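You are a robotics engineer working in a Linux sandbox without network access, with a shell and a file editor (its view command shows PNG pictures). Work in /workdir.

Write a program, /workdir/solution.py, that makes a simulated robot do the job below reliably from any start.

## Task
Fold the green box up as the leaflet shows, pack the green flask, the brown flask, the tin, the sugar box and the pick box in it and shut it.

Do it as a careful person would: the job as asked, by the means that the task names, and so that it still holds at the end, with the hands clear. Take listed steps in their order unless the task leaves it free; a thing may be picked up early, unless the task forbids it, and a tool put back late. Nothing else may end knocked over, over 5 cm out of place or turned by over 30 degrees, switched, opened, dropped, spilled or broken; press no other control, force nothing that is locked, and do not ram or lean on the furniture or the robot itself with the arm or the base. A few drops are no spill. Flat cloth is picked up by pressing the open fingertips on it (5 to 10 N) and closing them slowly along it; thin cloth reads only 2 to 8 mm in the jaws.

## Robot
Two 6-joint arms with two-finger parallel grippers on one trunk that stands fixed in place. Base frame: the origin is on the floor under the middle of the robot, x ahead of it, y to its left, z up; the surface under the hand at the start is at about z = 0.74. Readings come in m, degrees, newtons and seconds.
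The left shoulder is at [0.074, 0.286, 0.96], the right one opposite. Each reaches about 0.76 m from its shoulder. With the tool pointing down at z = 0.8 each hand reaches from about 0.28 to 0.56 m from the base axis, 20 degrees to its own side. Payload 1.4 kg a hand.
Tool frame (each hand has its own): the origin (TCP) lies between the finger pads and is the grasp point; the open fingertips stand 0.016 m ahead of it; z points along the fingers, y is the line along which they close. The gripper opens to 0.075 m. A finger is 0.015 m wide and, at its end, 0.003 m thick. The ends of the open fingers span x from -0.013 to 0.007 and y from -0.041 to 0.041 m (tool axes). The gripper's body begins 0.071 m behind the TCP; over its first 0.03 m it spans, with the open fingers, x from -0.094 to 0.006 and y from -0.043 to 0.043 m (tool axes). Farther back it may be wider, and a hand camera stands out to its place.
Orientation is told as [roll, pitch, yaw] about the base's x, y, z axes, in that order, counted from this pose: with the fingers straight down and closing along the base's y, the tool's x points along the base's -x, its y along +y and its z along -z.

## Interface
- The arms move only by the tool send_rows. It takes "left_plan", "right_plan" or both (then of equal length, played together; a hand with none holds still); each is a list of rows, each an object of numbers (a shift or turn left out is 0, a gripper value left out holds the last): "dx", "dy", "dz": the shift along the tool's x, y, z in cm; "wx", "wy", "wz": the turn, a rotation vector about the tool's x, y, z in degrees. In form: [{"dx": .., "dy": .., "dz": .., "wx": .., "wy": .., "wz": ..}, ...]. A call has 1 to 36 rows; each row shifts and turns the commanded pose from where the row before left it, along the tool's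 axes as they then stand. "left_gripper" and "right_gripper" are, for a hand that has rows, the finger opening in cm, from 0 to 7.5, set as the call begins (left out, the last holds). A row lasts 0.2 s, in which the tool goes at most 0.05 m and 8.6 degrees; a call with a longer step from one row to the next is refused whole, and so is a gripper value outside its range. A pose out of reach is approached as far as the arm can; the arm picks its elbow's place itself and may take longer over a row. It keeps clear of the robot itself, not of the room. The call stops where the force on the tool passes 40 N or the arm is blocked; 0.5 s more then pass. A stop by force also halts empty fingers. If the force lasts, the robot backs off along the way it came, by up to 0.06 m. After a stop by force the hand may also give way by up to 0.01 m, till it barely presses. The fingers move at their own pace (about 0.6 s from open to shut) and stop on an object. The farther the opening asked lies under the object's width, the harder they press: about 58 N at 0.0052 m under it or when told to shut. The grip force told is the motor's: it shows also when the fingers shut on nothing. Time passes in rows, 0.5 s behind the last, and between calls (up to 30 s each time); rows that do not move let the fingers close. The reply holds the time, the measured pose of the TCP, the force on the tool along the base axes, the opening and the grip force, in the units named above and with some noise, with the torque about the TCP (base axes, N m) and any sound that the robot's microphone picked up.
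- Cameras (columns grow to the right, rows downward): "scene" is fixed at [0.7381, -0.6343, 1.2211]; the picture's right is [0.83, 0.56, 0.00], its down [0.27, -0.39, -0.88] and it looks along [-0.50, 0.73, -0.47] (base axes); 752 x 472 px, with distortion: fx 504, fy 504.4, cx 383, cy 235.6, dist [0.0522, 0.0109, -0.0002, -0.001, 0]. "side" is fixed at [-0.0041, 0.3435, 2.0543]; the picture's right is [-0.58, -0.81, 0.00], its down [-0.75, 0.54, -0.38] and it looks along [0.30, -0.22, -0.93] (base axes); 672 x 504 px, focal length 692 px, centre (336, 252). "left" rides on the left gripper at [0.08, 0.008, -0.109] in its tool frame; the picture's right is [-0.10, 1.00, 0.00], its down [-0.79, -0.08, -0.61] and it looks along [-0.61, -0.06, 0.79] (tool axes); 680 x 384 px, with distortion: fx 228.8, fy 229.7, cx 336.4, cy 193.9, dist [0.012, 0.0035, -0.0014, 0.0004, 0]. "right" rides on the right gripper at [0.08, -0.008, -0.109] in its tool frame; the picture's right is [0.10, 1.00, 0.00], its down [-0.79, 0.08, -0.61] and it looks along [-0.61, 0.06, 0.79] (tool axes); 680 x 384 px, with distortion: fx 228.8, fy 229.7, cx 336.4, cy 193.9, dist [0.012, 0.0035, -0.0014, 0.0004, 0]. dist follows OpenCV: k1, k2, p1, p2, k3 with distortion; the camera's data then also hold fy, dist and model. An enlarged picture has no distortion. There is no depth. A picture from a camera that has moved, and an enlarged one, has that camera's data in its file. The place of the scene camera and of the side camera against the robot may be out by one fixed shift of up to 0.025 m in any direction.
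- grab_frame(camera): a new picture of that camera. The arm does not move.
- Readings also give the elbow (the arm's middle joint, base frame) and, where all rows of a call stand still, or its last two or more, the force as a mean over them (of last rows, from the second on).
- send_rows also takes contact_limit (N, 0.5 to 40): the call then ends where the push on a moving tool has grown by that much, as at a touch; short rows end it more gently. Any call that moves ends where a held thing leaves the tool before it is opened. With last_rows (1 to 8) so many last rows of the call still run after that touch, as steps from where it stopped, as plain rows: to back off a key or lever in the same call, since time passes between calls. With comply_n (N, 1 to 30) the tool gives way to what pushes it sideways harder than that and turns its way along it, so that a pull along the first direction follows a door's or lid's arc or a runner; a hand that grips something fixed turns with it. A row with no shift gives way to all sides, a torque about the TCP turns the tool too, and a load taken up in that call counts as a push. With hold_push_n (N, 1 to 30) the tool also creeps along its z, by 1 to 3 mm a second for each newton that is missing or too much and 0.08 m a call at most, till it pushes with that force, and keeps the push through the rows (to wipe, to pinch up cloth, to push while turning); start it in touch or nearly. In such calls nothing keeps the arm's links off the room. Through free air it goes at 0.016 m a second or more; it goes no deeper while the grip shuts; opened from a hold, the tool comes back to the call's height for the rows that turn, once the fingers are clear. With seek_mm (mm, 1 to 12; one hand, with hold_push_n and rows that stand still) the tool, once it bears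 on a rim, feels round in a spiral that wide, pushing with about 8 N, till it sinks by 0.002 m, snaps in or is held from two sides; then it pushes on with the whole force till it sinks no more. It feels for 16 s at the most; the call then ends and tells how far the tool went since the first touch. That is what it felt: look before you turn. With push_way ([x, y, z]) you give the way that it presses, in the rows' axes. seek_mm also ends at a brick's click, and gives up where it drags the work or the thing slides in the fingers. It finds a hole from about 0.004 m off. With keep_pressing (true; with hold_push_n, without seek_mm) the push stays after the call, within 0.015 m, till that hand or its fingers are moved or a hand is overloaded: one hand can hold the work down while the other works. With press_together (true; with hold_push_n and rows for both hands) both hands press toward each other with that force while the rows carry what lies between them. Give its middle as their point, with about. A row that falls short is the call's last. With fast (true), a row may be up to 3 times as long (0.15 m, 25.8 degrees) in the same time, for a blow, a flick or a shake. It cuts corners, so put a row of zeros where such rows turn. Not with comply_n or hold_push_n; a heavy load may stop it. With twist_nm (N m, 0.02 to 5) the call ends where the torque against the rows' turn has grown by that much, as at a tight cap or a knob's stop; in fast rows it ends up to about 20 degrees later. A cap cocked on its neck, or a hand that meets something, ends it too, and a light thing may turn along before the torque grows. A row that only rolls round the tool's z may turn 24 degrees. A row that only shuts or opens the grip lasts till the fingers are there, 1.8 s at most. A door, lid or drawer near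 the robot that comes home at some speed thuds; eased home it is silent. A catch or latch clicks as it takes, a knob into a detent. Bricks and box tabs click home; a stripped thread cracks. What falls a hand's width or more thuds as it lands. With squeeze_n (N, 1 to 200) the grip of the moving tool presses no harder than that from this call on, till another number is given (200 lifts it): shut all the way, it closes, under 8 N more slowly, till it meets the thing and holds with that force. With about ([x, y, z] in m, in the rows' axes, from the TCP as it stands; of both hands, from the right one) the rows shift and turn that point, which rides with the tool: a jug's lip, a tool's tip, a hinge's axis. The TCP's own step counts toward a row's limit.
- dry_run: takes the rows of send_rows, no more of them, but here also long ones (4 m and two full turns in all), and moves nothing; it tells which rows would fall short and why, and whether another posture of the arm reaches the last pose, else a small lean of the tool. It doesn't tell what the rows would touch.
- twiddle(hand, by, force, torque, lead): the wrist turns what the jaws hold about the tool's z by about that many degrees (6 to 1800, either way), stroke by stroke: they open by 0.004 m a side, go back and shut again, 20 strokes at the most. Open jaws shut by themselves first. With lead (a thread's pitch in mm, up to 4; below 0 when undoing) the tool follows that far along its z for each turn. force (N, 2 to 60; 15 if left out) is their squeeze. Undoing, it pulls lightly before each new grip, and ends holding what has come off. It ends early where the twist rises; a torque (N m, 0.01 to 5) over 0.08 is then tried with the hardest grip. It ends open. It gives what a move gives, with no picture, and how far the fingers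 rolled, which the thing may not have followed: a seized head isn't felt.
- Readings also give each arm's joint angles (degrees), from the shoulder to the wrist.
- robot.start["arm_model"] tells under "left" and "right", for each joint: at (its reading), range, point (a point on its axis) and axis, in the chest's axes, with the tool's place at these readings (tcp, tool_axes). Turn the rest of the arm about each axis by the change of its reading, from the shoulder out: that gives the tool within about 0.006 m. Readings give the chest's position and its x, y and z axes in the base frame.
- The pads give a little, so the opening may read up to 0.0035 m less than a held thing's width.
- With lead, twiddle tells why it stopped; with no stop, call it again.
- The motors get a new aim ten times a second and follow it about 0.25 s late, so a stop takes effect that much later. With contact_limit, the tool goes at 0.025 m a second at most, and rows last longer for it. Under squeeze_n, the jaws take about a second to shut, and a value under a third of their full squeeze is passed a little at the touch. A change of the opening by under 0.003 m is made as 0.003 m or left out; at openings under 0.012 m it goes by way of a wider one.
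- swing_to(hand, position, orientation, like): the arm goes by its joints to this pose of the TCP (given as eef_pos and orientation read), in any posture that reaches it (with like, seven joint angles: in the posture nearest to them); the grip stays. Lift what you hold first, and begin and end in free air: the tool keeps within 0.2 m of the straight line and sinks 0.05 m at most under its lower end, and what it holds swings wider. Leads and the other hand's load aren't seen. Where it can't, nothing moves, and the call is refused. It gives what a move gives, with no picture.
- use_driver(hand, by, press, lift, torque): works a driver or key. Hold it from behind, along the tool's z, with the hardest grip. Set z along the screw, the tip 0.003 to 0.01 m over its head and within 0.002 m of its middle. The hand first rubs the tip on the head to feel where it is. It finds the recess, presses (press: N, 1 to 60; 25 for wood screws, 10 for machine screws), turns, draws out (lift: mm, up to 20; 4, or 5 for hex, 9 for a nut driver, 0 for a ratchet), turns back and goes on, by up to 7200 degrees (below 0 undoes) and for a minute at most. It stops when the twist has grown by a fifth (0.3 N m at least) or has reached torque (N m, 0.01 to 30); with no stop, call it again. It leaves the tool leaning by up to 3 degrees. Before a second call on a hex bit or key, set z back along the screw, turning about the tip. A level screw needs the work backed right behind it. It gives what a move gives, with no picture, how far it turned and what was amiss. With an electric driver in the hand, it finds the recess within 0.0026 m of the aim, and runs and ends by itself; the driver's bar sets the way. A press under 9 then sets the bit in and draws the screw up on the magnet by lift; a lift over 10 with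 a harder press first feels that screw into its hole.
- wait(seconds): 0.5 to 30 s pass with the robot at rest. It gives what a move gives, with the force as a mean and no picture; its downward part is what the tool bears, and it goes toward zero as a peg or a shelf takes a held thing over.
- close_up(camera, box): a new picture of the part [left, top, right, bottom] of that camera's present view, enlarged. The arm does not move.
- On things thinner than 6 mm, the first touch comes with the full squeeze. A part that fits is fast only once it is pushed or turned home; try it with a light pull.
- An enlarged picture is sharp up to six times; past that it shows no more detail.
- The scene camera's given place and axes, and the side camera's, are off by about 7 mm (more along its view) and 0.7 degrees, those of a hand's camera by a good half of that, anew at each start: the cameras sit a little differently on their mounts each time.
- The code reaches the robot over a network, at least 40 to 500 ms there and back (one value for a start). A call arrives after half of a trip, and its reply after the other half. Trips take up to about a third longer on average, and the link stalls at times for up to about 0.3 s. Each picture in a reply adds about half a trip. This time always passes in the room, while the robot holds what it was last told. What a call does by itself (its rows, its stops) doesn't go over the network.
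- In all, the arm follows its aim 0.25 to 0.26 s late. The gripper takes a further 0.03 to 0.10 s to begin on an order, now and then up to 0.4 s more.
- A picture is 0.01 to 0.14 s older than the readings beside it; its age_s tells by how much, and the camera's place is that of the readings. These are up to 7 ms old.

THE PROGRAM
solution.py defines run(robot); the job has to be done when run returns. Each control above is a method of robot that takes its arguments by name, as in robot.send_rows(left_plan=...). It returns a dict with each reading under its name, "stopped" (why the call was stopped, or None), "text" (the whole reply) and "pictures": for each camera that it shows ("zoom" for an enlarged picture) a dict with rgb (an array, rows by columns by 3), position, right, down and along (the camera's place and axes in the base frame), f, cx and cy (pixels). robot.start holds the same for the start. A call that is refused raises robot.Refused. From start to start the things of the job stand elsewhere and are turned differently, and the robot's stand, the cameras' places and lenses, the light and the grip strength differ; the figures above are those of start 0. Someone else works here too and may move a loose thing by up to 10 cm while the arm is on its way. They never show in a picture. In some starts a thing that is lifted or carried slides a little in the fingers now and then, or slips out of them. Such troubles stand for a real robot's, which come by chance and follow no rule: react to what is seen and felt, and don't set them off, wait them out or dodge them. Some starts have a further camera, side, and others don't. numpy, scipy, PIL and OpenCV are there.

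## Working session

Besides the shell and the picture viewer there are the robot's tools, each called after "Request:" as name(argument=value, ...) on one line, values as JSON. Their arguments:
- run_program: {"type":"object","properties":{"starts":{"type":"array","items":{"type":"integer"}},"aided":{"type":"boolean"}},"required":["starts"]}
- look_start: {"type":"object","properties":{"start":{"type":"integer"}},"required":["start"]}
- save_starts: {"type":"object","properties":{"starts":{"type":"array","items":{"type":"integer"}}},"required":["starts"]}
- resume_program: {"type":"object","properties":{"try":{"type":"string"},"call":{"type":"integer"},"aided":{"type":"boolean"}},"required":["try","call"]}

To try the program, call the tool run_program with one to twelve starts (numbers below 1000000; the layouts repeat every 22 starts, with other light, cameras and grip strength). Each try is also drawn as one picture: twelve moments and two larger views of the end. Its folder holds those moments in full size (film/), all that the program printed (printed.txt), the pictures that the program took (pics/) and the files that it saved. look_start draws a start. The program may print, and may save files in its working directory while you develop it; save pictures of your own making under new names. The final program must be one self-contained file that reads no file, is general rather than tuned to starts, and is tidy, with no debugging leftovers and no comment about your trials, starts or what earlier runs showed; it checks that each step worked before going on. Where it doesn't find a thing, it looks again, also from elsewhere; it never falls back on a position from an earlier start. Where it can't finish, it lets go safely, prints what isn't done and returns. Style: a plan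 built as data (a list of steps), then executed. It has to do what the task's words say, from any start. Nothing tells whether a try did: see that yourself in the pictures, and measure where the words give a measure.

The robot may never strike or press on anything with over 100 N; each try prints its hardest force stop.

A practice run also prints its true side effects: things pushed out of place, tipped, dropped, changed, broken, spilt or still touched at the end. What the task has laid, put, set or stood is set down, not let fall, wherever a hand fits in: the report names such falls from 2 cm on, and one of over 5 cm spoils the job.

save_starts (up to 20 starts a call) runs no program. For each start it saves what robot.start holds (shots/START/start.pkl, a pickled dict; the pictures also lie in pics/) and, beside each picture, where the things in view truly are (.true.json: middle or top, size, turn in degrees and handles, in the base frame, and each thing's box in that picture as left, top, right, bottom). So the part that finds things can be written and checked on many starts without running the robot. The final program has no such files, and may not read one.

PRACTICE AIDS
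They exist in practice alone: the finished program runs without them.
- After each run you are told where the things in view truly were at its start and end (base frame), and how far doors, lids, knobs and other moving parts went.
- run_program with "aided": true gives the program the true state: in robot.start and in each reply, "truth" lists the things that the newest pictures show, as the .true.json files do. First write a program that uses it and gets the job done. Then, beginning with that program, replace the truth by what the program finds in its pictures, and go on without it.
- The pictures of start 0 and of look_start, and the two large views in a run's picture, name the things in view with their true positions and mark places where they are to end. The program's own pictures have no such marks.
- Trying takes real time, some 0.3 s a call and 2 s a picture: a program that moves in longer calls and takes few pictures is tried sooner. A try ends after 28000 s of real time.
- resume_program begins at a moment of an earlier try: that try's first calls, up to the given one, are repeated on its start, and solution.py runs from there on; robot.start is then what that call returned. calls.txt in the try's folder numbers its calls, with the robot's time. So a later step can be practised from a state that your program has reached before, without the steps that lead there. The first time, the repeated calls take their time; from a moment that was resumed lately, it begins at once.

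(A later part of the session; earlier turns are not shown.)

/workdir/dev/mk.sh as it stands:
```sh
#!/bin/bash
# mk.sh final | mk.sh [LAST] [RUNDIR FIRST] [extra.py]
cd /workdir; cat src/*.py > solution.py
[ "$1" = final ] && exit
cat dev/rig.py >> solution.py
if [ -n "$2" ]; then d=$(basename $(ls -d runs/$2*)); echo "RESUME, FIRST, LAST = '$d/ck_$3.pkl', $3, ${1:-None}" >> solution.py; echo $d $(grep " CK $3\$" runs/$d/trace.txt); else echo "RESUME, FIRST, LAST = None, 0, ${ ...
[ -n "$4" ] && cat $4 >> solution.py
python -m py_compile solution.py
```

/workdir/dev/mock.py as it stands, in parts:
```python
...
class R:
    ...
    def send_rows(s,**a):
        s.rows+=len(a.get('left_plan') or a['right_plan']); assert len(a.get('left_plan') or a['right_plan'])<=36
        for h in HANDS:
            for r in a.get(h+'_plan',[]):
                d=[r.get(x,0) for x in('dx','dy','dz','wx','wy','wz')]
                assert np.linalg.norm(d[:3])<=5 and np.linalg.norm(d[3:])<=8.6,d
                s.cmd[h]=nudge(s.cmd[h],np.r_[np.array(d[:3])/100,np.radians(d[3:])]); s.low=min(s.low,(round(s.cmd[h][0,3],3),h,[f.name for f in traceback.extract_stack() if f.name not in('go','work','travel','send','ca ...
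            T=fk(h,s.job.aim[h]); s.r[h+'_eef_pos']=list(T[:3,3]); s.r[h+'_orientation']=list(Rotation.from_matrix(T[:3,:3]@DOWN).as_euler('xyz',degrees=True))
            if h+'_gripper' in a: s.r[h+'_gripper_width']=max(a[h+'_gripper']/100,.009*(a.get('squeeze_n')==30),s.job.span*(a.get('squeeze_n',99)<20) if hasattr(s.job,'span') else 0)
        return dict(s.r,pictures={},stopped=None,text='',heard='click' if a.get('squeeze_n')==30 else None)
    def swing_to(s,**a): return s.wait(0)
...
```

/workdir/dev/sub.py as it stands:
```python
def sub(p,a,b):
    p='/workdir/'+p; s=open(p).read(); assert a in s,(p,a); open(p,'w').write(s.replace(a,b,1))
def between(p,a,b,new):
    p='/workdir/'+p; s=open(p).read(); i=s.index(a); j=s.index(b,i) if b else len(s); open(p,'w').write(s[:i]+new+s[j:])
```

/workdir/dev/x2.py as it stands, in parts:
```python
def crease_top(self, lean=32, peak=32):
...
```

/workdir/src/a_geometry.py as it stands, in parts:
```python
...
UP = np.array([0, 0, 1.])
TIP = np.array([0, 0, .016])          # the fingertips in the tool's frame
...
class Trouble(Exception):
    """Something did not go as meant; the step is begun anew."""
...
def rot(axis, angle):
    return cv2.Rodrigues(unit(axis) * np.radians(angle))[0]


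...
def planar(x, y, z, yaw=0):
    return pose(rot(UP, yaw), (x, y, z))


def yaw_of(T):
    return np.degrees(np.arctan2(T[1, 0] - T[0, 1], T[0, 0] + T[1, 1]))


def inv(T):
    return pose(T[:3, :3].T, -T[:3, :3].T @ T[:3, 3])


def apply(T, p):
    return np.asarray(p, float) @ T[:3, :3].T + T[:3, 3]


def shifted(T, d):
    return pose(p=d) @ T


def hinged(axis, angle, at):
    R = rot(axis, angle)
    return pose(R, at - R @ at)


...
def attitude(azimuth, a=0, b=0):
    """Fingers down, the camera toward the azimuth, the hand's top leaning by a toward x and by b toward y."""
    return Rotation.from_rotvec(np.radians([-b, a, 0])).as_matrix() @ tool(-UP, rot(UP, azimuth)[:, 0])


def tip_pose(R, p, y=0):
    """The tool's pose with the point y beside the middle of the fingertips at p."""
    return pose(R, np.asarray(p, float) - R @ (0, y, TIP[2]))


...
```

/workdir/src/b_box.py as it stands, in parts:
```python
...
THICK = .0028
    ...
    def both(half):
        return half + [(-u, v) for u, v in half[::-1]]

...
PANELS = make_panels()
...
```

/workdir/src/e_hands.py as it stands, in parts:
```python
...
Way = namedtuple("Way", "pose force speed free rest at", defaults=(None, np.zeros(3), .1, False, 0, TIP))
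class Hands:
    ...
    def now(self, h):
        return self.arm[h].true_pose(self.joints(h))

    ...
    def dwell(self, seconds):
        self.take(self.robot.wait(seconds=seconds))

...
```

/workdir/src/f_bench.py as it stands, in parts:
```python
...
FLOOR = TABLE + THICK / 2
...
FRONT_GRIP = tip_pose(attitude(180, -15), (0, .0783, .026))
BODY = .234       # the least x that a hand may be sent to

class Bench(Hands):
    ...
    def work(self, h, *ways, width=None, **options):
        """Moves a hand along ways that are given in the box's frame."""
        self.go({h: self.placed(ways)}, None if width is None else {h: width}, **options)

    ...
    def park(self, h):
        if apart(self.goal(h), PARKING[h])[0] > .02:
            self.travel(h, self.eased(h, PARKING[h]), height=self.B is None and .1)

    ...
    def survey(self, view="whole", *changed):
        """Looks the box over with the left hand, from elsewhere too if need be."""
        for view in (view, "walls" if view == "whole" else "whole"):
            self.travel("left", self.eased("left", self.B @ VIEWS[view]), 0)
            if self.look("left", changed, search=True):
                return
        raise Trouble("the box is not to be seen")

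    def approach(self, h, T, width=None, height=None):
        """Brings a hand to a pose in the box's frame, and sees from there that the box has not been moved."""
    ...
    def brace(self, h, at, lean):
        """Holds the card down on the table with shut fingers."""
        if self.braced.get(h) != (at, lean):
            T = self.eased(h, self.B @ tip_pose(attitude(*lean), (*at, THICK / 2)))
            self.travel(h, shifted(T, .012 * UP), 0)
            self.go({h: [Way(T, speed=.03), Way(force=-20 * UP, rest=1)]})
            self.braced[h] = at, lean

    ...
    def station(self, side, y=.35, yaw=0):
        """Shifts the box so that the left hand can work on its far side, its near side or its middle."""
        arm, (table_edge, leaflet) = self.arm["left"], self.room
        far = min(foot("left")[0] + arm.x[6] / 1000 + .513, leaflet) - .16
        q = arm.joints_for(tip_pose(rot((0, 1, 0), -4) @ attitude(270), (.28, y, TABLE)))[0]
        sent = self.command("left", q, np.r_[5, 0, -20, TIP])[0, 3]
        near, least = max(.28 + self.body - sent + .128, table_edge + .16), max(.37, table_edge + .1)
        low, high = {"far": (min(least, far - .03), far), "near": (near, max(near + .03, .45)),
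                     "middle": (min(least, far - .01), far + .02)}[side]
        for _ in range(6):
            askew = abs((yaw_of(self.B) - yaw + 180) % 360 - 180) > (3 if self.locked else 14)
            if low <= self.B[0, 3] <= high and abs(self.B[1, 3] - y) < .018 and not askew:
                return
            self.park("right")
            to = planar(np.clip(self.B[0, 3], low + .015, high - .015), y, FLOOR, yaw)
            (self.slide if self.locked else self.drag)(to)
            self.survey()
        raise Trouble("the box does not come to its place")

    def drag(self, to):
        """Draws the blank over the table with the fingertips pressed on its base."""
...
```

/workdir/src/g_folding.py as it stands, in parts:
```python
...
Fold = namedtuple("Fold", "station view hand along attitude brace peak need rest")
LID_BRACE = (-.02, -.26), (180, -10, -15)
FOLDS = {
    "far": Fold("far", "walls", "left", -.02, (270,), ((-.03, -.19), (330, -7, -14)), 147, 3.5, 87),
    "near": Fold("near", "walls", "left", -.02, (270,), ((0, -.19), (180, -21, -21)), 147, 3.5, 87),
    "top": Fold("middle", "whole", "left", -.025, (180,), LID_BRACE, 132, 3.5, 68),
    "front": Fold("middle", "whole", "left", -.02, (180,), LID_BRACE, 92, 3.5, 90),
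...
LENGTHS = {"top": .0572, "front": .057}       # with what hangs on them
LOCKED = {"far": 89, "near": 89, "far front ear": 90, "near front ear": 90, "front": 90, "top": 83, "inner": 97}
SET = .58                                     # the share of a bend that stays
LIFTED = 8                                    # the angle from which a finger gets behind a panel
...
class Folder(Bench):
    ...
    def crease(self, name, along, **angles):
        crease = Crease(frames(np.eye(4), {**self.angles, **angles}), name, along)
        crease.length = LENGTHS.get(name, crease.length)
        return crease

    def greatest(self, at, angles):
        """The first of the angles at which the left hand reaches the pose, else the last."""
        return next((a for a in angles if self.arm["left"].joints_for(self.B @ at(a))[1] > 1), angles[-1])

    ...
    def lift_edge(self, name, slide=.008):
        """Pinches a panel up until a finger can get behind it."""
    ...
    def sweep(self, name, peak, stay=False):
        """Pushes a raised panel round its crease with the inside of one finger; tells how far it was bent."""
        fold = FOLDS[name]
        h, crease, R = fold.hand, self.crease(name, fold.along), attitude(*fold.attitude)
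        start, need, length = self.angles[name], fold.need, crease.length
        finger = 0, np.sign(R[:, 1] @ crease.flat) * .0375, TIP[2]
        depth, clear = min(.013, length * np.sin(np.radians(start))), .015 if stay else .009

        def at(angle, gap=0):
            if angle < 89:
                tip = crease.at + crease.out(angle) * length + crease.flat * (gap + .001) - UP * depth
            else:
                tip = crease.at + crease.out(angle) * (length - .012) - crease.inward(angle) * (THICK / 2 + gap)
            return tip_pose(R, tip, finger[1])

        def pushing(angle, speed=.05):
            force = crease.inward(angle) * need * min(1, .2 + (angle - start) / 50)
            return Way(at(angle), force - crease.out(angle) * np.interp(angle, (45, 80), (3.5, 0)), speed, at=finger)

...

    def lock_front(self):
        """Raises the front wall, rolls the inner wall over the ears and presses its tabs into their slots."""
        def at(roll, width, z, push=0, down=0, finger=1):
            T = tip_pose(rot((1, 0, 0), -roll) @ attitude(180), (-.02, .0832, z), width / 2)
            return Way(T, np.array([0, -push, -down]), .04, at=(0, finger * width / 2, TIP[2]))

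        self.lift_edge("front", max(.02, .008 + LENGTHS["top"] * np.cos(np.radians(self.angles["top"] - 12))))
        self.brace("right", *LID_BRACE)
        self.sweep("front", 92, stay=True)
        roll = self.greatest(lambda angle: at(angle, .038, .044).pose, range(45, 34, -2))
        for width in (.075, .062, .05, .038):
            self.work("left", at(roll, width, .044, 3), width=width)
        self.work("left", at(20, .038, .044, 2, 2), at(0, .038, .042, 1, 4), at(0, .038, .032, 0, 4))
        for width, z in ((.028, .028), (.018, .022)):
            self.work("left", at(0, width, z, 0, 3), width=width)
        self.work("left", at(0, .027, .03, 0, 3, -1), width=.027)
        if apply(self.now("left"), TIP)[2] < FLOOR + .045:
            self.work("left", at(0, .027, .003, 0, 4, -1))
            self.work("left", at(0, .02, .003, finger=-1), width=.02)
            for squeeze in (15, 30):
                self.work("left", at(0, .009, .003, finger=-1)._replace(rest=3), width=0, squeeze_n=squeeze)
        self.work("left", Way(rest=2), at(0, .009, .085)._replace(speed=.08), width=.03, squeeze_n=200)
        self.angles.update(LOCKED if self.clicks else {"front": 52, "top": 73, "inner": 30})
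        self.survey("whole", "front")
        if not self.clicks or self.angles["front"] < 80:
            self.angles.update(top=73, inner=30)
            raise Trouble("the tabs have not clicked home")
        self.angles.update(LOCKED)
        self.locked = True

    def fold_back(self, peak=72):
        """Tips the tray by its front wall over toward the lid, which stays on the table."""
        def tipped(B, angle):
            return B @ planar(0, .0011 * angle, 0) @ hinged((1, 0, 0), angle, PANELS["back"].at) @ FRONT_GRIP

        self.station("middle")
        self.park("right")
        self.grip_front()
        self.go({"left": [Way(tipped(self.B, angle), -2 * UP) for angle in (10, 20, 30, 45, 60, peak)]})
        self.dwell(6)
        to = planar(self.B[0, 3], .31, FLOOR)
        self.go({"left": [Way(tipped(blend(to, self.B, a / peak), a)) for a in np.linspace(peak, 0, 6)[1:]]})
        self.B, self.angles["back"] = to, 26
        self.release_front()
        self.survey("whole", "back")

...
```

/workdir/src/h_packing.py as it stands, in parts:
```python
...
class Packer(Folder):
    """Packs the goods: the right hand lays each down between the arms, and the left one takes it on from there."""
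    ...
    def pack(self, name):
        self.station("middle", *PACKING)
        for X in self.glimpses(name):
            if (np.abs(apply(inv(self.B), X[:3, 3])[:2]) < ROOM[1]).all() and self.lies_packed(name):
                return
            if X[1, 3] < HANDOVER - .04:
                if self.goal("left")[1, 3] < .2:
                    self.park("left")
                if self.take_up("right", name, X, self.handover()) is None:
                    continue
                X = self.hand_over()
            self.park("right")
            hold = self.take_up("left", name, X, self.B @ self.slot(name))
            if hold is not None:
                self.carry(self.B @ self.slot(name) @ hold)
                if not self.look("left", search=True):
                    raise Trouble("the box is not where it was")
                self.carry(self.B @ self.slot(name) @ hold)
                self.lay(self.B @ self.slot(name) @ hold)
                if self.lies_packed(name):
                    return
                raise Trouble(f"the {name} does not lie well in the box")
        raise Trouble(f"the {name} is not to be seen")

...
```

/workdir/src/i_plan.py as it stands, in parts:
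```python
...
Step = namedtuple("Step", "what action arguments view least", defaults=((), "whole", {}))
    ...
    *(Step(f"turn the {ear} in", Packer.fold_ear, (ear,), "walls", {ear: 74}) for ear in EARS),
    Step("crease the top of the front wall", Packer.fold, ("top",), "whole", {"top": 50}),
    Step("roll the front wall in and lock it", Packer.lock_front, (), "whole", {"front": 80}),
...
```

```bash
cd /workdir
cat dev/sub.py; python - <<'E'
exec(open('dev/sub.py').read())
s=open('src/g_folding.py').read()
a=s.index('    def lock_front(self):'); b=s.index('    def fold_back(self')
new='''    def crease_top(self, lean=32):
        """Slides a finger under the inner wall, clamps it with the strip and rolls both round the wall's top crease."""
        root = PANELS["top"].at + (-.025, 0, 0)

        def under(away, width, z=0, push=0, down=0, rest=0):
            T = tip_pose(rot((1, 0, 0), -lean) @ attitude(180), root + (0, away, z), width / 2)
            return Way(T, np.array([0, -push, -down]), .04, rest=rest, at=(0, width / 2, TIP[2]))

        def rolled(angle, down=8, width=.003, z=0, rest=0):
            T = tip_pose(rot((1, 0, 0), angle) @ attitude(180), root + (0, .002, THICK / 2 + z), -width / 2)
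            return Way(T, -down * UP, .03, rest=rest, at=(0, -width / 2, TIP[2]))

        self.lift_edge("top")
        self.brace("right", *LID_BRACE)
        self.approach("left", under(.066, .03, .03).pose, .03)
        self.work("left", under(.066, .03, .001), under(.05, .03, 0, 4, 3), under(.009, .03, 0, 4, 3))
        self.work("left", under(.007, .014, 0, 3, 4), under(.007, .014, 0, 5, 8, 2), width=.014)
        self.work("left", rolled(-lean, rest=5), width=0, squeeze_n=45)
        clamped = .0008 < self.width("left") < .007
        if clamped:
            self.work("left", *map(rolled, np.linspace(-lean, lean, 17)[1:]))
            self.dwell(6)
            self.work("left", rolled(lean / 2, 2), rolled(0, 0, .024, .004), width=.024, squeeze_n=200)
        self.work("left", Way(rest=1), rolled(0, 0, .024, .075)._replace(speed=.08), width=.024, squeeze_n=200)
        self.angles.update({"top": 60, "inner": 10} if clamped else {"top": 15})
        self.survey("whole", "top")

    def roll_front(self):
        """Raises the front wall and rolls the inner wall over the ears, till the fingers stand astride both."""
        def at(roll, width, z, push=0, down=0, finger=1):
            T = tip_pose(rot((1, 0, 0), -roll) @ attitude(180), (HEM[0], .0832, z), width / 2)
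            return Way(T, np.array([0, -push, -down]), .04, at=(0, finger * width / 2, TIP[2]))

        self.lift_edge("front", max(.02, .008 + LENGTHS["top"] * np.cos(np.radians(self.angles["top"] - 12))))
        self.brace("right", *LID_BRACE)
        self.sweep("front", 92, stay=True)
        roll = self.greatest(lambda angle: at(angle, .038, .044).pose, range(45, 34, -2))
        for push in (4, 5.5, 7):
            self.work("left", at(roll, .075, .044, push, 1), Way(force=np.array([0, -push, -1])))
            if apply(inv(self.B) @ self.now("left"), (0, .0375, TIP[2]))[1] < .0842:
                break
        for width in (.062, .05, .038):
            self.work("left", at(roll, width, .044, push, 1), width=width)
        self.work("left", at(20, .038, .044, push - 1, 2), at(0, .038, .042, 1, 4), at(0, .038, .032, 0, 4),
                  at(0, .038, .002, 0, 4, -1))
        for width in (.03, .022):
            self.work("left", at(0, width, .002, 0, 1, -1), width=width)

    def lock_front(self):
        """Squeezes the double wall shut, draws its tabs into their slots and presses them home from above."""
        def astride(lean=0, z=.003, down=1, rest=0):
            T = hinged((1, 0, 0), lean, HEM / (1, 1, 2)) @ tip_pose(attitude(180), (*HEM[:2], z))
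            return Way(T, -down * UP, .06, rest=rest)

        if self.angles["front"] < 80:
            self.roll_front()
        else:
            self.brace("right", *LID_BRACE)
            self.approach("left", astride(z=.075).pose, .03)
            self.work("left", astride())
        for squeeze in (25, 45):
            self.work("left", astride(rest=7), width=0, squeeze_n=squeeze)
            if self.width("left") < .012:
                break
        self.work("left", *(astride(lean, down=10, rest=1) for lean in (0, 4, 8, 11)))
        self.work("left", Way(force=-4 * UP, rest=1), astride(4), astride(z=.075), width=.03, squeeze_n=200)
        self.angles.update(LOCKED)
        self.survey("whole", "front")
        if self.angles["front"] < 80:
            self.angles.update(top=65, inner=45)
            raise Trouble("the front wall has sprung open")
        T = tip_pose(attitude(90), HEM + (.015, -.002, .002))
        self.approach("left", shifted(T, .018 * UP), .075)
        self.work("left", Way(T, speed=.03), Way(force=-11 * UP, rest=1), Way(force=-21 * UP, rest=3), Way(),
                  Way(shifted(T, .025 * UP)))
        if not self.clicks:
            raise Trouble("the tabs have not clicked home")
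        self.angles.update(LOCKED)
        self.locked = True

'''
s=s[:a]+new+s[b:]
s=s.replace('''    "top": Fold("middle", "whole", "left", -.025, (180,), LID_BRACE, 132, 3.5, 68),''','''    "top": Fold("middle", "whole", "left", -.025, (180,), LID_BRACE, 100, 3.5, 60),''')
s=s.replace('"top": 83, "inner": 97}\n','"top": 85, "inner": 94}\nHEM = np.array([-.015, .0785, .055])          # where the fingers take the double wall, and its height\n')
open('src/g_folding.py','w').write(s)
sub('src/i_plan.py','Packer.fold, ("top",), "whole", {"top": 50})','Packer.crease_top, (), "whole", {"top": 50})')
E
sed -i "s/.009\*(a.get('squeeze_n')==30)/.009*(a.get('squeeze_n') in (25,30)),.003*(a.get('squeeze_n')==45)/; s/'click' if a.get('squeeze_n')==30/'click' if a.get('squeeze_n')==25/" dev/mock.py; dev/mk.sh; python dev/mock.py 5 4; dev/mk.sh 10 067_start4 8
```

```text
def sub(p,a,b):
    p='/workdir/'+p; s=open(p).read(); assert a in s,(p,a); open(p,'w').write(s.replace(a,b,1))
def between(p,a,b,new):
    p='/workdir/'+p; s=open(p).read(); i=s.index(a); j=s.index(b,i) if b else len(s); open(p,'w').write(s[:i]+new+s[j:])
5 calls 411 | rows | 4122 | (np.float64(0.247), 'left', ['lift_edge', 'pinch']) | (1, 'right', 'J4', 'station', 'park') | cpu 21
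4 calls 406 | rows | 4032 | (np.float64(0.245), 'left', ['lift_edge', 'pinch']) | (1, 'left', 'J4', 'crease_top', 'approach') | cpu 21
067_start4 181 mark CK 8
```

```bash
cd /workdir && python - <<'E'
exec(open('dev/sub.py').read())
sub('src/g_folding.py','''        def under(away, width, z=0, push=0, down=0, rest=0):
''','''        def under(away, width, z=0, push=0, down=0, rest=0, lean=lean):
''')
sub('src/g_folding.py','''        self.approach("left", under(.066, .03, .03).pose, .03)
        self.work("left", under(.066, .03, .001), under(.05, .03, 0, 4, 3), under(.009, .03, 0, 4, 3))
''','''        first = self.greatest(lambda angle: under(.066, .03, .02, lean=angle + 2).pose, range(lean, 15, -2))
        self.approach("left", under(.066, .03, .02, lean=first).pose, .03)
        self.work("left", under(.066, .03, .001, lean=first), under(.05, .03, 0, 4, 3, lean=first), under(.009, .03, 0, 4, 3))
''')
E
dev/mk.sh 10 067_start4 8; sed -n 1,200p src/a_geometry.py | grep -n "LIMITS\b" | head -3
```

```text
067_start4 181 mark CK 8
107:LIMITS = np.array([[-148, 173], [-88, 118], [2, 175], [-88, 88], [2, 178], [-118, 118.]])
159:    return q, min((q - LIMITS[:, 0]).min(), (LIMITS[:, 1] - q).min(), (upper + fore - d) * 1000)
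```

Request:
resume_program(try="067_start4", call=181, aided=true)

```text
start 4: the program ran to its end; ended at 765 s after 139 calls; force stops 1, the hardest at 40 N; side effects: none; picture: runs/077_start4/film.png
truly, at the start (base frame, m): green box middle [0.366, 0.305, 0.741], turned 168.0 degrees; green flask middle [0.525, -0.222, 0.758], turned 115.0 degrees; green box inside top [0.365, 0.303, 0.743], turned 168.0 degrees; brown flask middle [0.594, -0.19, 0.758], turned 115.0 degrees; tin middle [0.42, -0.319, 0.757], turned 115.0 degrees; sugar box middle [0.383, -0.238, 0.758], turned 115.0 degrees; pick box middle [0.462, -0.25, 0.757], turned 115.0 degrees; green box lid flap middle [0.299, 0.002, 0.741], turned to 0.0 degrees (shut 90.0, open 0.0); green box lid middle [0.32, 0.099, 0.741], turned to 0.0 degrees (shut 90.0, open 0.0); green box right lid wing middle [0.2, 0.122, 0.741], turned to 0.0 degrees (shut 90.0, open 0.0); green box back wall middle [0.342, 0.199, 0.741], turned to -0.0 degrees (shut 90.0, open 0.0); green box left lid wing middle [0.439, 0.069, 0.741], turned to 0.0 degrees (shut 90.0, open 0.0); green box right back ear middle [0.213, 0.229, 0.741], turned to 0.0 degrees (shut 90.0, open 0.0); green box left back ear middle [0.472, 0.171, 0.741], turned to 0.0 degrees (shut 90.0, open 0.0); green box right side middle [0.236, 0.334, 0.741], turned to 0.0 degrees (shut 90.0, open 0.0); green box left side middle [0.496, 0.276, 0.741], turned to 0.0 degrees (shut 90.0, open 0.0)
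truly, at the end (base frame, m): green box middle [0.405, 0.345, 0.742], turned 153.0 degrees; green flask middle [0.525, -0.222, 0.758], turned 115.0 degrees; green box inside top [0.405, 0.343, 0.743], turned 153.0 degrees; brown flask middle [0.594, -0.19, 0.758], turned 115.0 degrees; tin middle [0.42, -0.319, 0.757], turned 115.0 degrees; sugar box middle [0.383, -0.238, 0.758], turned 115.0 degrees; pick box middle [0.462, -0.25, 0.757], turned 115.0 degrees; green box right back ear middle [0.297, 0.308, 0.771], turned to 83.6 degrees (shut 90.0, open 0.0); green box right side middle [0.307, 0.394, 0.768], turned to 83.8 degrees (shut 90.0, open 0.0); green box right front ear middle [0.369, 0.452, 0.771], turned to 86.2 degrees (shut 90.0, open 0.0); green box back wall middle [0.357, 0.248, 0.742], turned to -0.0 degrees (shut 90.0, open 0.0); green box left back ear middle [0.441, 0.235, 0.771], turned to 83.2 degrees (shut 90.0, open 0.0); green box inner wall middle [0.456, 0.446, 0.803], turned to 59.6 degrees (shut 90.0, open 0.0); green box right lid wing middle [0.201, 0.209, 0.759], turned to 0.1 degrees (shut 90.0, open 0.0); green box lid middle [0.312, 0.157, 0.758], turned to 12.4 degrees (shut 90.0, open 0.0); green box wall top middle [0.461, 0.456, 0.778], turned to 20.8 degrees (shut 90.0, open 0.0)
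truly, parts that move: green box lid flap turns from 90 (shut) to 0 (open) degrees: 0 at the start, 0 to 0.6 on the way, 0.6 at the end; green box lid turns from 90 (shut) to 0 (open) degrees: 0 at the start, 0 to 46.1 on the way, 12.4 at the end; green box right lid wing turns from 90 (shut) to 0 (open) degrees: 0 at the start, 0 to 0.1 on the way, 0.1 at the end; green box back wall turns from 90 (shut) to 0 (open) degrees: -0 at the start, -3.8 to -0 on the way, -0 at the end; green box left lid wing turns from 90 (shut) to 0 (open) degrees: 0 at the start, 0 to 0.1 on the way, 0.1 at the end; green box right back ear turns from 90 (shut) to 0 (open) degrees: 0 at the start, -19.4 to 146 on the way, 83.6 at the end; green box left back ear turns from 90 (shut) to 0 (open) degrees: 0 at the start, -17.8 to 146.8 on the way, 83.2 at the end; green box right side turns from 90 (shut) to 0 (open) degrees: 0 at the start, 0 to 144.3 on the way, 83.8 at the end
Trying to roll the front wall in and lock it: stopped in row 14 (right hand): the force on the tool passed its limit at 40 N (the readings are from after the stop); the commanded pose is now the measured one
Trying to roll the front wall in and lock it: the box does not come to its place
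GAVE UP at 9
top=58 front=39 calls 320 sim 765 real 290
```

```bash
cd /workdir && cat runs/077_start4/trace.txt | grep -E "sweep|lock_front|roll_front|crease_top|survey LOOK" | cut -c1-130
```

```text
186 crease_top L -18 165 1 e 7 21 1 F -1 -7 -5 w30/2 box -2 -2 -0 front=4 top=18 inner=9  
187 crease_top L -19 136 0 e 6 -6 0 F -1 -3 -7 w14/0 box -2 -2 -0 front=8 top=29 inner=13  
188 crease_top L -21 133 2 e 4 -4 0 F -1 1 -8 w6/49 box -2 -2 -0 front=3 top=55 inner=5  
189 crease_top L -19 133 5 e 6 -4 3 F -0 1 -9 w3/56 box -2 -2 -0 top=100 inner=20  
190 crease_top L -20 134 4 e 5 -3 2 F -0 1 -9 w3/56 box -2 -2 -0 top=102  
191 crease_top L -24 137 4 e 1 -0 -1 F -0 -0 3 w24/0 box -2 -2 -0 front=0 top=58 inner=8 FFE=78  
192 crease_top L -21 139 77 e 4 2 1 F -0 -0 1 w24/0 box -2 -2 -0   
194 survey LOOK n203 s0.81 c0.95 k2 top:57~2.9/58 B 387 349 -7 box -1 -0 -0  
208 survey LOOK n226 s0.89 c0.96 k2 front:15~2.1/21 B 389 347 -8 box -3 1 0  
212 sweep L -21 81 46 e -1 -1 1 F 0 -4 1 w75/0 box -1 -1 -0 t4 near=84 NFE=89 front=86 top=57 FFE=93  
213 roll_front L -19 56 63 e -4 2 -4 F 1 -4 0 w75/0 box -1 -1 -0 t2 front=82 FFE=88  
214 roll_front L -19 54 65 e -4 0 -3 F 1 -5 0 w75/0 box -1 -1 -0 t2 front=84 FFE=90  
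215 roll_front L -18 90 39 e -3 6 -5 F 2 -5 0 w63/11 box -0 -2 -0 t2 NFE=87 front=71 top=74 inner=12 FFE=86  
216 roll_front L -16 96 36 e -1 13 -8 F 2 -6 1 w56/55 box 1 -3 -1 t2 near=86 front=52 top=88 inner=22  
217 roll_front L -16 92 36 e -1 9 -8 F 2 -5 1 w56/55 box 2 -3 -1   
218 roll_front L -16 44 35 e -1 -1 33 F -1 0 -23 w48/56 box 2 -3 -1 near=92 NFE=113 front=83 top=-1 inner=114 FFE=113  
219 roll_front L -17 49 34 e -2 -4 32 F -1 1 -19 w48/56 box 2 -3 -1   
220 roll_front L -17 54 34 e -2 -7 32 F -0 2 -18 w48/56 box 2 -3 -1   
221 lock_front L -18 67 34 e -3 -11 31 F -1 3 -18 w49/25 box 2 -3 -1 NFE=110 front=81 top=4 inner=112 FFE=110  
222 lock_front L -18 68 33 e -3 -11 30 F -0 3 -18 w48/43 box 2 -3 -1 NFE=108 top=2 inner=114 FFE=108  
223 lock_front L -16 67 30 e -1 -16 27 F 0 4 -22 w50/48 box 2 -3 -1 top=6 inner=110  
224 lock_front L -17 70 71 e -2 -9 -4 F 0 1 3 w50/49 box 2 -5 -1 t11 lid=7 near=89 NFE=88 front=62 top=9 FFE=88  
235 survey LOOK n217 s0.86 c0.97 k10 front:27~4.9/42 B 454 336 -42 box -5 1 1  
240 survey LOOK n287 s0.93 c0.95 k1 B 451 341 -41 box -0 -1 0  
248 survey LOOK n230 s0.91 c0.96 k5 B 421 354 -34 box 3 -0 -0  
253 survey LOOK n300 s0.92 c0.94 k1 B 424 353 -35 box 0 -1 1  
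263 survey LOOK n219 s0.87 c0.96 k5 B 411 356 -33 box 5 -1 0  
268 survey LOOK n295 s0.89 c0.94 k1 B 417 353 -33 box -1 -1 1  
277 survey LOOK n208 s0.79 c0.96 k5 B 395 359 -30 box 8 -3 0  
282 survey LOOK n269 s0.81 c0.93 k5 B 401 354 -30 box 0 -2 1  
292 survey LOOK n226 s0.82 c0.96 k5 B 386 356 -28 box 5 -5 0  
297 survey LOOK n262 s0.78 c0.92 k1 B 389 352 -28 box 1 -3 0  
305 survey LOOK n219 s0.81 c0.96 k5 B 378 352 -26 box 4 -5 0  
310 survey LOOK n261 s0.78 c0.91 k1 B 381 348 -27 box 1 -2 0  
320 survey LOOK n184 s0.72 c0.96 k5 B 408 352 -27 box 0 -3 0  
```

```bash
cd /workdir
python - <<'E'
exec(open('dev/sub.py').read())
G='src/g_folding.py'
sub(G,'LID_BRACE, 100, 3.5, 60)','LID_BRACE, 136, 3.5, 72)')
sub(G,'''LID_BRACE = (-.02, -.26), (180, -10, -15)
''','')
sub('src/f_bench.py','''BODY = .234''','''LID_BRACE = (-.02, -.26), (180, -10, -15)
BODY = .234''')
sub(G,'''        depth, clear = min(.013, length * np.sin(np.radians(start))), .015 if stay else .009

        def at(angle, gap=0):
            if angle < 89:
''','''        clear, first_depth = (.015, .004) if stay else (.009, min(.013, length * np.sin(np.radians(start))))

        def at(angle, gap=0):
            if angle < 89:
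                depth = np.interp(angle, (50, 89), (first_depth, .013)) if stay else first_depth
''')
sub(G,'np.interp(angle, (45, 80), (3.5, 0))','np.interp(angle, (45, 80), (3.5, 2 * stay))')
sub(G,'''            self.work("left", *map(rolled, np.linspace(-lean, lean, 17)[1:]))
            self.dwell(6)
            self.work("left", rolled(lean / 2, 2),''','''            self.work("left", *map(rolled, np.linspace(-lean, 28, 16)[1:]))
            self.dwell(6)
            self.work("left", rolled(14, 2),''')
sub(G,'''        self.angles.update({"top": 60, "inner": 10} if clamped else {"top": 15})
        self.survey("whole", "top")
''','''        self.angles.update({"top": 55, "inner": 10} if clamped else {"top": 15})
        self.survey("whole", "top")
''')
between(G,'''        for push in (4, 5.5, 7):''','''    def lock_front(self):''','''        self.work("left", at(roll, .075, .046, 6.5, 2.5), at(roll, .075, .046, 6.5, 2.5))
        for width in (.062, .05, .038):
            self.work("left", at(roll, width, .046, 6, 2), width=width)
            if self.width("left") > width + .003 or self.reply["left_gripper_force"] > 9:
                self.work("left", at(roll, .075, .046, 4), Way(shifted(at(25, .075, .046).pose, (0, .04, .01))), width=.075)
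                raise Trouble("the inner wall is caught between the fingers")
        self.work("left", at(20, .038, .044, 4, 2), at(0, .038, .042, 1, 4), at(0, .038, .032, 0, 4),
                  at(0, .038, .002, 0, 4, -1))
        if apply(self.now("left"), TIP)[2] > FLOOR + .016:
            raise Trouble("the inner wall does not go down")
        for width in (.03, .022):
            self.work("left", at(0, width, .002, 0, 1, -1), width=width)

''')
sub(G,'''            if self.width("left") < .012:
                break
''','''            if self.width("left") < .012:
                break
        else:
            raise Trouble("the double wall does not shut")
''')
sub('src/i_plan.py','''    Step("crease the top of the front wall", Packer.crease_top, (), "whole", {"top": 50}),
''','''    Step("crease the top of the front wall", Packer.crease_top, (), "whole", {"top": 38}),
    Step("bend the inner wall over", Packer.fold, ("top",), "whole", {"top": 55}),
''')
sub('src/f_bench.py','''            self.park("right")
            to = planar(np.clip(self.B[0, 3], low + .015, high - .015), y, FLOOR, yaw)
            (self.slide if self.locked else self.drag)(to)
''','''            if abs(askew) > 14 and not self.locked and abs(self.B[1, 3] - y) < .05:
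                self.brace("right", *LID_BRACE)
                self.drag(self.B @ hinged(UP, -np.clip(askew, -18, 18), np.array([*LID_BRACE[0], 0])))
                self.park("right")
            else:
                self.park("right")
                to = planar(np.clip(self.B[0, 3], low + .015, high - .015), y, FLOOR, yaw)
                (self.slide if self.locked else self.drag)(to)
''')
sub('src/f_bench.py','''            askew = abs((yaw_of(self.B) - yaw + 180) % 360 - 180) > (3 if self.locked else 14)
            if low <= self.B[0, 3] <= high and abs(self.B[1, 3] - y) < .018 and not askew:
''','''            askew = (yaw_of(self.B) - yaw + 180) % 360 - 180
            if low <= self.B[0, 3] <= high and abs(self.B[1, 3] - y) < .018 and abs(askew) <= (3 if self.locked else 14):
''')
sub('src/f_bench.py','for _ in range(6):\n            askew','for _ in range(8):\n            askew')
E
sed -n '/def back_off/,/def carry_out/p' src/i_plan.py; cat src/h_packing.py src/d_goods.py
```

```text
    def back_off(self):
        """Lays down what is carried, lets go and takes the hands away, upward first."""
        self.braced = {}
        try:
            if self.carried and self.holds():
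                self.hand_over()
        except (Trouble, self.robot.Refused) as trouble:
            print(f"Laying down: {trouble}")
        self.carried = None
        for h in HANDS:
            try:
                clear = self.eased(h, shifted(self.goal(h), .05 * UP * (self.goal(h)[2, 3] < TABLE + .15)))
                self.go({h: [Way(rest=2), Way(clear, speed=.06)]}, {h: self.width(h) + .02}, squeeze_n=200)
                self.park(h)
                self.anchor(h)
            except (Trouble, self.robot.Refused) as trouble:
                print(f"Backing off: {trouble}")

    def carry_out(self, step):
# ---------------------------------------------------------------- packing
# The tray is turned with its lid away from the robot, so that the goods can be carried low.

PACKING = .26, 80         # the tray's y and yaw
SHUTTING = .28, 0
HANDOVER = .045           # the y at which the right hand lays a good down for the left one
# Each good's place in the tray, and how far the hand leans away from the side wall there. The tin lies beside
# the brown flask's neck, where there is room for a finger; v is given for that neck toward the front.
SLOTS = {"green flask": (.066, .004, -9), "brown flask": (.016, .004, 0), "tin": (-.031, .031, 0),
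         "sugar box": (-.033, -.032, 0), "pick box": (-.075, 0, 9)}
ROOM = np.array([[-.099, -.08], [.099, .066]])        # what the wings and the flap leave free
CARRY = {"right": .07, "left": .095}
LOOKOUTS = [("scene", None), *(("right", tip_pose(attitude(*lean), (x, y, .96))) for x, y, lean in (
    (.42, -.18, (270, 0, -15)), (.42, -.33, (270, 0, -15)), (.45, -.25, (180, -15)), (.4, 0, (225, -10, -15)))),
            ("left", tip_pose(attitude(180, -15), (.45, .12, .98))), ("left", tip_pose(attitude(180, -10), (.42, .35, .98)))]


class Packer(Folder):
    """Packs the goods: the right hand lays each down between the arms, and the left one takes it on from there."""

    def handover(self):
        return planar(max(.36, self.room[0] + .06), HANDOVER, TABLE, 180)

    def spot(self, camera, name, near, span):
        """Where a new picture shows a good, or None."""
        X, score = find_good(self.sight(camera), name, near, span, self.B)
        return X if score > SURE else None

    def glimpses(self, name):
        """Where a good seems to lie, as seen from one place after another."""
        for camera, lookout in LOOKOUTS:
            if lookout is not None:
                self.park("left" if camera == "right" else "right")
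                self.travel(camera, self.eased(camera, lookout), 0)
            X = self.spot(camera, name, (.46, -.03) if lookout is None else lookout[:2, 3], .46 if lookout is None else .25)
            if X is not None:
                yield X

    def grasp_for(self, h, name, X, to):
        """The grasp, in the good's frame, that the arm reaches best both at X and with its camera along the x of to."""
        good, options = GOODS[name], []
        spins = range(0, 360, 30 if good.length == good.width else 90 if good.length < .06 and h == "right" else 180)
        for roll in (0, 4, -4, 8, -8, 12, -12):
            for spin, tilt in itertools.product(spins, range(-36, 21, 4)):
                R = attitude(spin) @ rot((0, 1, 0), tilt) @ rot((1, 0, 0), roll)
                G = tip_pose(R, (good.hold, 0, .007 + .0002 * abs(roll)))
                reached = [self.arm[h].joints_for(shifted(Y @ G, .025 * UP)) for Y in (X, to @ planar(0, 0, 0, -spin))]
                margin = min(min(m, q[2] - 30) for q, m in reached)
                cost = abs(tilt + 8) + 4 * abs(roll) + 2000 * (good.across(spin) - good.width) + 10 * max(0, 6 - margin)
                options.append((cost - .1 * margin, G, spin))
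            if min(option[0] for option in options) < 4 * abs(roll) + 16:
                break
        return min(options, key=lambda option: option[0])[1:]

    def take_up(self, h, name, X, to):
        """Takes the good that seems to lie at X; tells the hand's pose that lays it at to, or None if it is not there."""
        good = GOODS[name]
        for _ in range(4):
            G, spin = self.grasp_for(h, name, X, to)
            clear = CARRY[h] if X[0, 3] < self.B[0, 3] + .05 or X[1, 3] < 0 else None
            self.travel(h, self.eased(h, shifted(X @ G, .04 * UP)), good.across(spin) + .024, clear)
            seemed, X = X, self.spot(h, name, X[:2, 3], .12)
            if X is None:
                return None
            turns = (yaw_of(inv(X) @ seemed),) if good.length == good.width else () if good.label else (0, 180)
            X = min([X @ planar(0, 0, 0, turn) for turn in turns] or [X], key=lambda Y: apart(Y, seemed)[1])
            if apart(X, seemed)[0] < .02 and apart(X, seemed)[1] < 15:
                break
        else:
            raise Trouble(f"the {name} does not lie still")
        self.go({h: [Way(shifted(X @ G, .025 * UP), speed=.04)]})
        self.settle(h)
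        self.go({h: [Way(X @ G, speed=.04)]})
        if (self.now(h) - self.goal(h))[2, 3] > .008:
            raise Trouble(f"the fingers do not get round the {name}")
        self.go({h: [Way(rest=6)]}, {h: 0}, squeeze_n=good.squeeze)
        if not good.height - .006 < self.width(h) < good.across(spin) + .006:
            raise Trouble(f"the {name} is not between the fingers")
        self.carried = h, name, inv(G)
        return planar(0, 0, 0, -spin) @ G

    def holds(self):
        """Whether the carried good is still between the fingers."""
        h, name, X = self.carried
        return self.width(h) > np.ptp(apply(X, GOODS[name].outline)[:, 1]) - .008

    def carry(self, T):
        h = self.carried[0]
        self.travel(h, shifted(T, UP * (TABLE + CARRY[h] - apply(T, TIP)[2])), height=CARRY[h])

    def lay(self, T):
        """Sets the carried good down from above, with the hand at T."""
        h, name, _ = self.carried
        if not self.holds():
            raise Trouble(f"the {name} has slipped from the fingers")
        self.go({h: [Way(shifted(T, .028 * UP), speed=.06)]})
        self.settle(h)
        self.go({h: [Way(T, speed=.03), Way(force=-1.5 * UP, rest=1)]})
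        self.carried = None
        self.go({h: [Way(rest=2), Way(shifted(T, .03 * UP), speed=.04), Way(shifted(T, .07 * UP))]},
                {h: self.width(h) + .007}, squeeze_n=200)

    def hand_over(self):
        """Lays the carried good down between the arms and tells where it lies."""
        G = inv(self.carried[2])
        X = self.handover() @ planar(0, 0, 0, -np.degrees(np.arctan2(G[1, 0], G[0, 0])))
        self.carry(X @ G)
        self.lay(X @ G)
        return X

    def slot(self, name):
        """A good's place in the tray's frame, its x toward the front wall."""
        u, v, lean = SLOTS[name]
        neck = np.sign(self.packed["brown flask"][1, 0]) if "brown flask" in self.packed else 1
        return pose(rot((0, 1, 0), lean) @ rot(UP, 90), (u, v * neck - .003, THICK / 2 + abs(lean) * .0003))

    def lies_packed(self, name):
        """Looks into the tray and tells whether the good lies in it, clear of where the wings and the flap go."""
        self.packed.pop(name, None)
        self.survey("walls")
        X = self.spot("left", name, self.B[:2, 3], .1)
        if X is not None:
            outline = apply(inv(self.B) @ X, GOODS[name].outline)[:, :2]
            if (ROOM[0] < outline).all() and (outline < ROOM[1]).all():
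                self.packed[name] = inv(self.B) @ X
        return name in self.packed

    def pack(self, name):
        self.station("middle", *PACKING)
        for X in self.glimpses(name):
            if (np.abs(apply(inv(self.B), X[:3, 3])[:2]) < ROOM[1]).all() and self.lies_packed(name):
                return
            if X[1, 3] < HANDOVER - .04:
                if self.goal("left")[1, 3] < .2:
                    self.park("left")
                if self.take_up("right", name, X, self.handover()) is None:
                    continue
                X = self.hand_over()
            self.park("right")
            hold = self.take_up("left", name, X, self.B @ self.slot(name))
            if hold is not None:
                self.carry(self.B @ self.slot(name) @ hold)
                if not self.look("left", search=True):
                    raise Trouble("the box is not where it was")
                self.carry(self.B @ self.slot(name) @ hold)
                self.lay(self.B @ self.slot(name) @ hold)
                if self.lies_packed(name):
                    return
                raise Trouble(f"the {name} does not lie well in the box")
        raise Trouble(f"the {name} is not to be seen")

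    def check_goods(self):
        """Turns the tray back for shutting and sees that all goods lie well in it."""
        self.station("middle", *SHUTTING)
        for name in GOODS:
            if not self.lies_packed(name):
                self.pack(name)
                raise Trouble(f"the {name} had to be packed anew")

    def shut_lid(self):
        """Pushes the lid over with the right hand while the left one backs the box and guides the flap in."""
        def guide(v, z, lean=22, push=0, rest=0):
            return Way(tip_pose(attitude(180, 0, lean), (0, v + .003, z)), np.array([0, -push, 0]), .04, rest=rest)

        def lid_at(angle, radius=.09, press=0, speed=.08, rest=0):
            return Way(self.behind_lid(min(90, 88 + angle / 45), angle, radius), -press * UP, speed, rest=rest)

        if self.angles["lid"] < 60:
            self.check_goods()
        back, lid = self.angles["back"], self.angles["lid"]
        radius = .133 if lid < 25 else .05
        self.approach("left", guide(.1, .065, 30).pose, 0)
        self.work("left", guide(.095, .03, 30), guide(.084, .025, 30))
        self.travel("right", self.B @ self.behind_lid(back, lid, radius, .025), 0)
        self.work("right", *(Way(self.behind_lid(a, lid, radius), speed=.08) for a in np.linspace(back, 88, 4)),
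                  *map(lid_at, np.linspace(lid, max(lid, 55), 5)[1:], np.linspace(radius, .09, 5)[1:]))
        self.go({"left": self.placed([guide(.1, .03, 30), guide(.105, .066)]), "right": self.placed([lid_at(71, press=3, speed=.05)])})
        self.angles.update(back=90, lid=68)
        self.look("left", ("lid",))
        self.work("left", guide(.092, .066), guide(.08, .061, push=2), guide(.07, .059, push=4, rest=1))
        self.work("right", lid_at(80, press=6, speed=.03, rest=1))
        self.work("left", guide(.085, .07), guide(.11, .12))
        self.work("right", lid_at(90, press=6, speed=.03), Way(force=-14 * UP, rest=3))
        self.dwell(6)
        self.work("right", Way(), Way(self.behind_lid(90, 90, .09, .06)))
        self.angles.update(back=89, lid=91, flap=88)
        self.park("right")
        self.dwell(5)
        self.survey("whole", "back", "lid")


# ---------------------------------------------------------------- seeing the goods
# A good's frame lies in the middle of its underside, x along its length (toward a flask's cap).

BOARD = .008
SURE = .33        # the least match of a good that is taken as seen


class Good(namedtuple("Good", "length width height colour label hold squeeze")):
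    """A good's size and colours, where along its length it is held, and how hard."""

    @property
    def outline(self):
        if self.length == self.width:
            return np.array([rot(UP, angle)[:, 0] for angle in range(0, 360, 30)]) * self.width / 2
        return np.array([(1, 1, 0), (-1, 1, 0), (-1, -1, 0), (1, -1, 0)]) * [self.length / 2, self.width / 2, 0]

    def across(self, spin):
        """The width between the fingers of a hand that is turned by spin from the good's length."""
        return np.ptp(self.outline @ rot(UP, spin)[:, 1])

    @property
    def hull(self):
        return np.vstack([self.outline * 1.1, self.outline * 1.1 + self.height * UP])


GOODS = {"green flask": Good(.094, .04, .02, "olive", "purple", -.012, 14),
         "brown flask": Good(.094, .04, .02, "brown", "black", -.012, 14),
         "tin": Good(.049, .049, .019, "red", None, 0, 9),
         "sugar box": Good(.056, .04, .02, "white", None, 0, 5),
         "pick box": Good(.085, .028, .018, "yellow", None, 0, 5)}


def colour_maps(rgb):
    """For each colour of the goods and their board, how much each pixel has it, from 0 to 1."""
    f = cv2.GaussianBlur(rgb.astype(np.float32), (0, 0), .6) + 1
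    grey = f[(f.min(2) > .8 * f.max(2)) & (f.max(2) > 70) & (f.max(2) < 245)]
    grey = np.median(grey, 0) if len(grey) else np.full(3, 150, np.float32)
    hue, strength, light = cv2.split(cv2.cvtColor(f / grey, cv2.COLOR_RGB2HSV))

    def over(x, low, high):
        return np.clip((x - low) / (high - low), 0, 1)

    def tone(low, high, least):
        return over(np.abs((hue - (low + high) / 2 + 180) % 360 - 180), (high - low) / 2 + 3, (high - low) / 2 - 3) \
            * over(strength, least - .06, least + .06)

    pale = cv2.morphologyEx(f.min(2), cv2.MORPH_CLOSE, np.ones((5, 5), np.uint8))
    around = cv2.medianBlur(np.clip(f.max(2), 0, 255).astype(np.uint8), 151).astype(np.float32) + 1
    return {"red": tone(-18, 9, .22), "brown": tone(6, 24, .38), "tan": tone(24, 43, .25), "yellow": tone(45, 62, .3),
            "olive": tone(63, 110, .3), "purple": tone(252, 325, .2),
            "black": over(strength, .42, .3) * over(f.max(2) / around, .85, .65),
            "white": over(strength, .25, .17) * over(pale / around, .85, 1.1)}


def good_shape(good):
    """Points on a good's body, on its label and in a band round it, and the weight of each."""
    x, y = (a.ravel() for a in np.meshgrid(np.arange(-.06, .0601, .004), np.arange(-.036, .0361, .003)))

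    def beyond(low, high, half):
        return np.maximum(np.abs(x - (low + high) / 2) - (high - low) / 2, np.abs(y) - half)

    label, cap = np.zeros(len(x), bool), np.zeros(len(x), bool)
    if good.label:
        outside, label, cap = beyond(-.047, .019, .02), beyond(-.034, .006, .011) < 0, beyond(.03, .047, .007) < 0
        body = (outside < 0) & (beyond(-.038, .01, .014) > 0)
        outside = np.minimum(outside, beyond(0, .047, .008))
    else:
        square = beyond(-good.length / 2, good.length / 2, good.width / 2)
        outside = np.hypot(x, y) - good.width / 2 if good.length == good.width else square
        body = outside < 0
    band, share = (outside > .003) & (outside < .01), .55 if good.label else 1
    parts = [(good.colour, body, share), (good.colour, band, -.8), (good.label, label, .3), ("brown", cap, .15)]
    return [(colour, np.column_stack([x[m], y[m]]), w) for colour, m, w in parts if m.any()], np.column_stack([x[band], y[band]])


def find_good(sight, name, near, span, B):
    """The pose of a good that lies within span of a place, and how well it matches (1 at best)."""
    if not hasattr(sight, "colours"):
        sight.colours = colour_maps(sight.picture["rgb"])
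    good, cell, eye = GOODS[name], .0015, sight.C[:3, 3]
    parts, band = good_shape(good)
    half = int((span + .08) / cell)
    offsets = np.stack(np.meshgrid(*[np.arange(-half, half + 1)] * 2, [0], indexing="ij"), -1)[:, :, 0] * cell
    middle = np.array([near[0], near[1], TABLE + (BOARD + good.height) / 2])
    xy = project(sight.picture, sight.C, middle + offsets)
    maps = {colour: sample(sight.colours[colour] * sight.open, xy) for colour in {"tan", *(p[0] for p in parts)}}

    def mean(image, cells, points, yaw):
        at = cells[:, None] + np.round(points @ rot(UP, yaw)[:2, :2].T / cell).astype(int)
        return image[at[..., 0], at[..., 1]].mean(1)

    def best(centre, reach, stride, yaws):
        cells = centre + np.array(list(itertools.product(range(-reach, reach + 1, stride), repeat=2)))
        scores = np.array([sum(w * mean(maps[colour], cells, points, yaw) for colour, points, w in parts) for yaw in yaws])
        top = np.argwhere(scores > scores.max() - .015)
        top = top[np.abs(cells[top[:, 1]] - cells[scores.max(0).argmax()]).max(1) < 6]
        top = top[np.abs(yaws[top[:, 0]] - yaws[scores.max(1).argmax()]) < 13]
        return scores.max(), cells[top[:, 1]].mean(0), yaws[top[:, 0]].mean()

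    turn = 360 if good.label else 1 if good.length == good.width else 180
    _, centre, yaw = best(np.array([half, half]), int(span / cell), 3, np.arange(0, turn, 12))
    score, centre, yaw = best(np.round(centre).astype(int), 4, 1, yaw + np.arange(-12, 13, 2))
    base = TABLE + BOARD * (mean(maps["tan"], np.round(centre).astype(int)[None], band, yaw)[0] > .2)
    ray = middle + [*(centre - half) * cell, 0] - eye
    if inside(PANELS["base"].outline, apply(inv(B), [eye + ray]))[0]:
        base = TABLE + THICK
    at = eye + ray * (base + good.height / 2 - eye[2]) / ray[2]
    return planar(at[0], at[1], base, yaw), score
```

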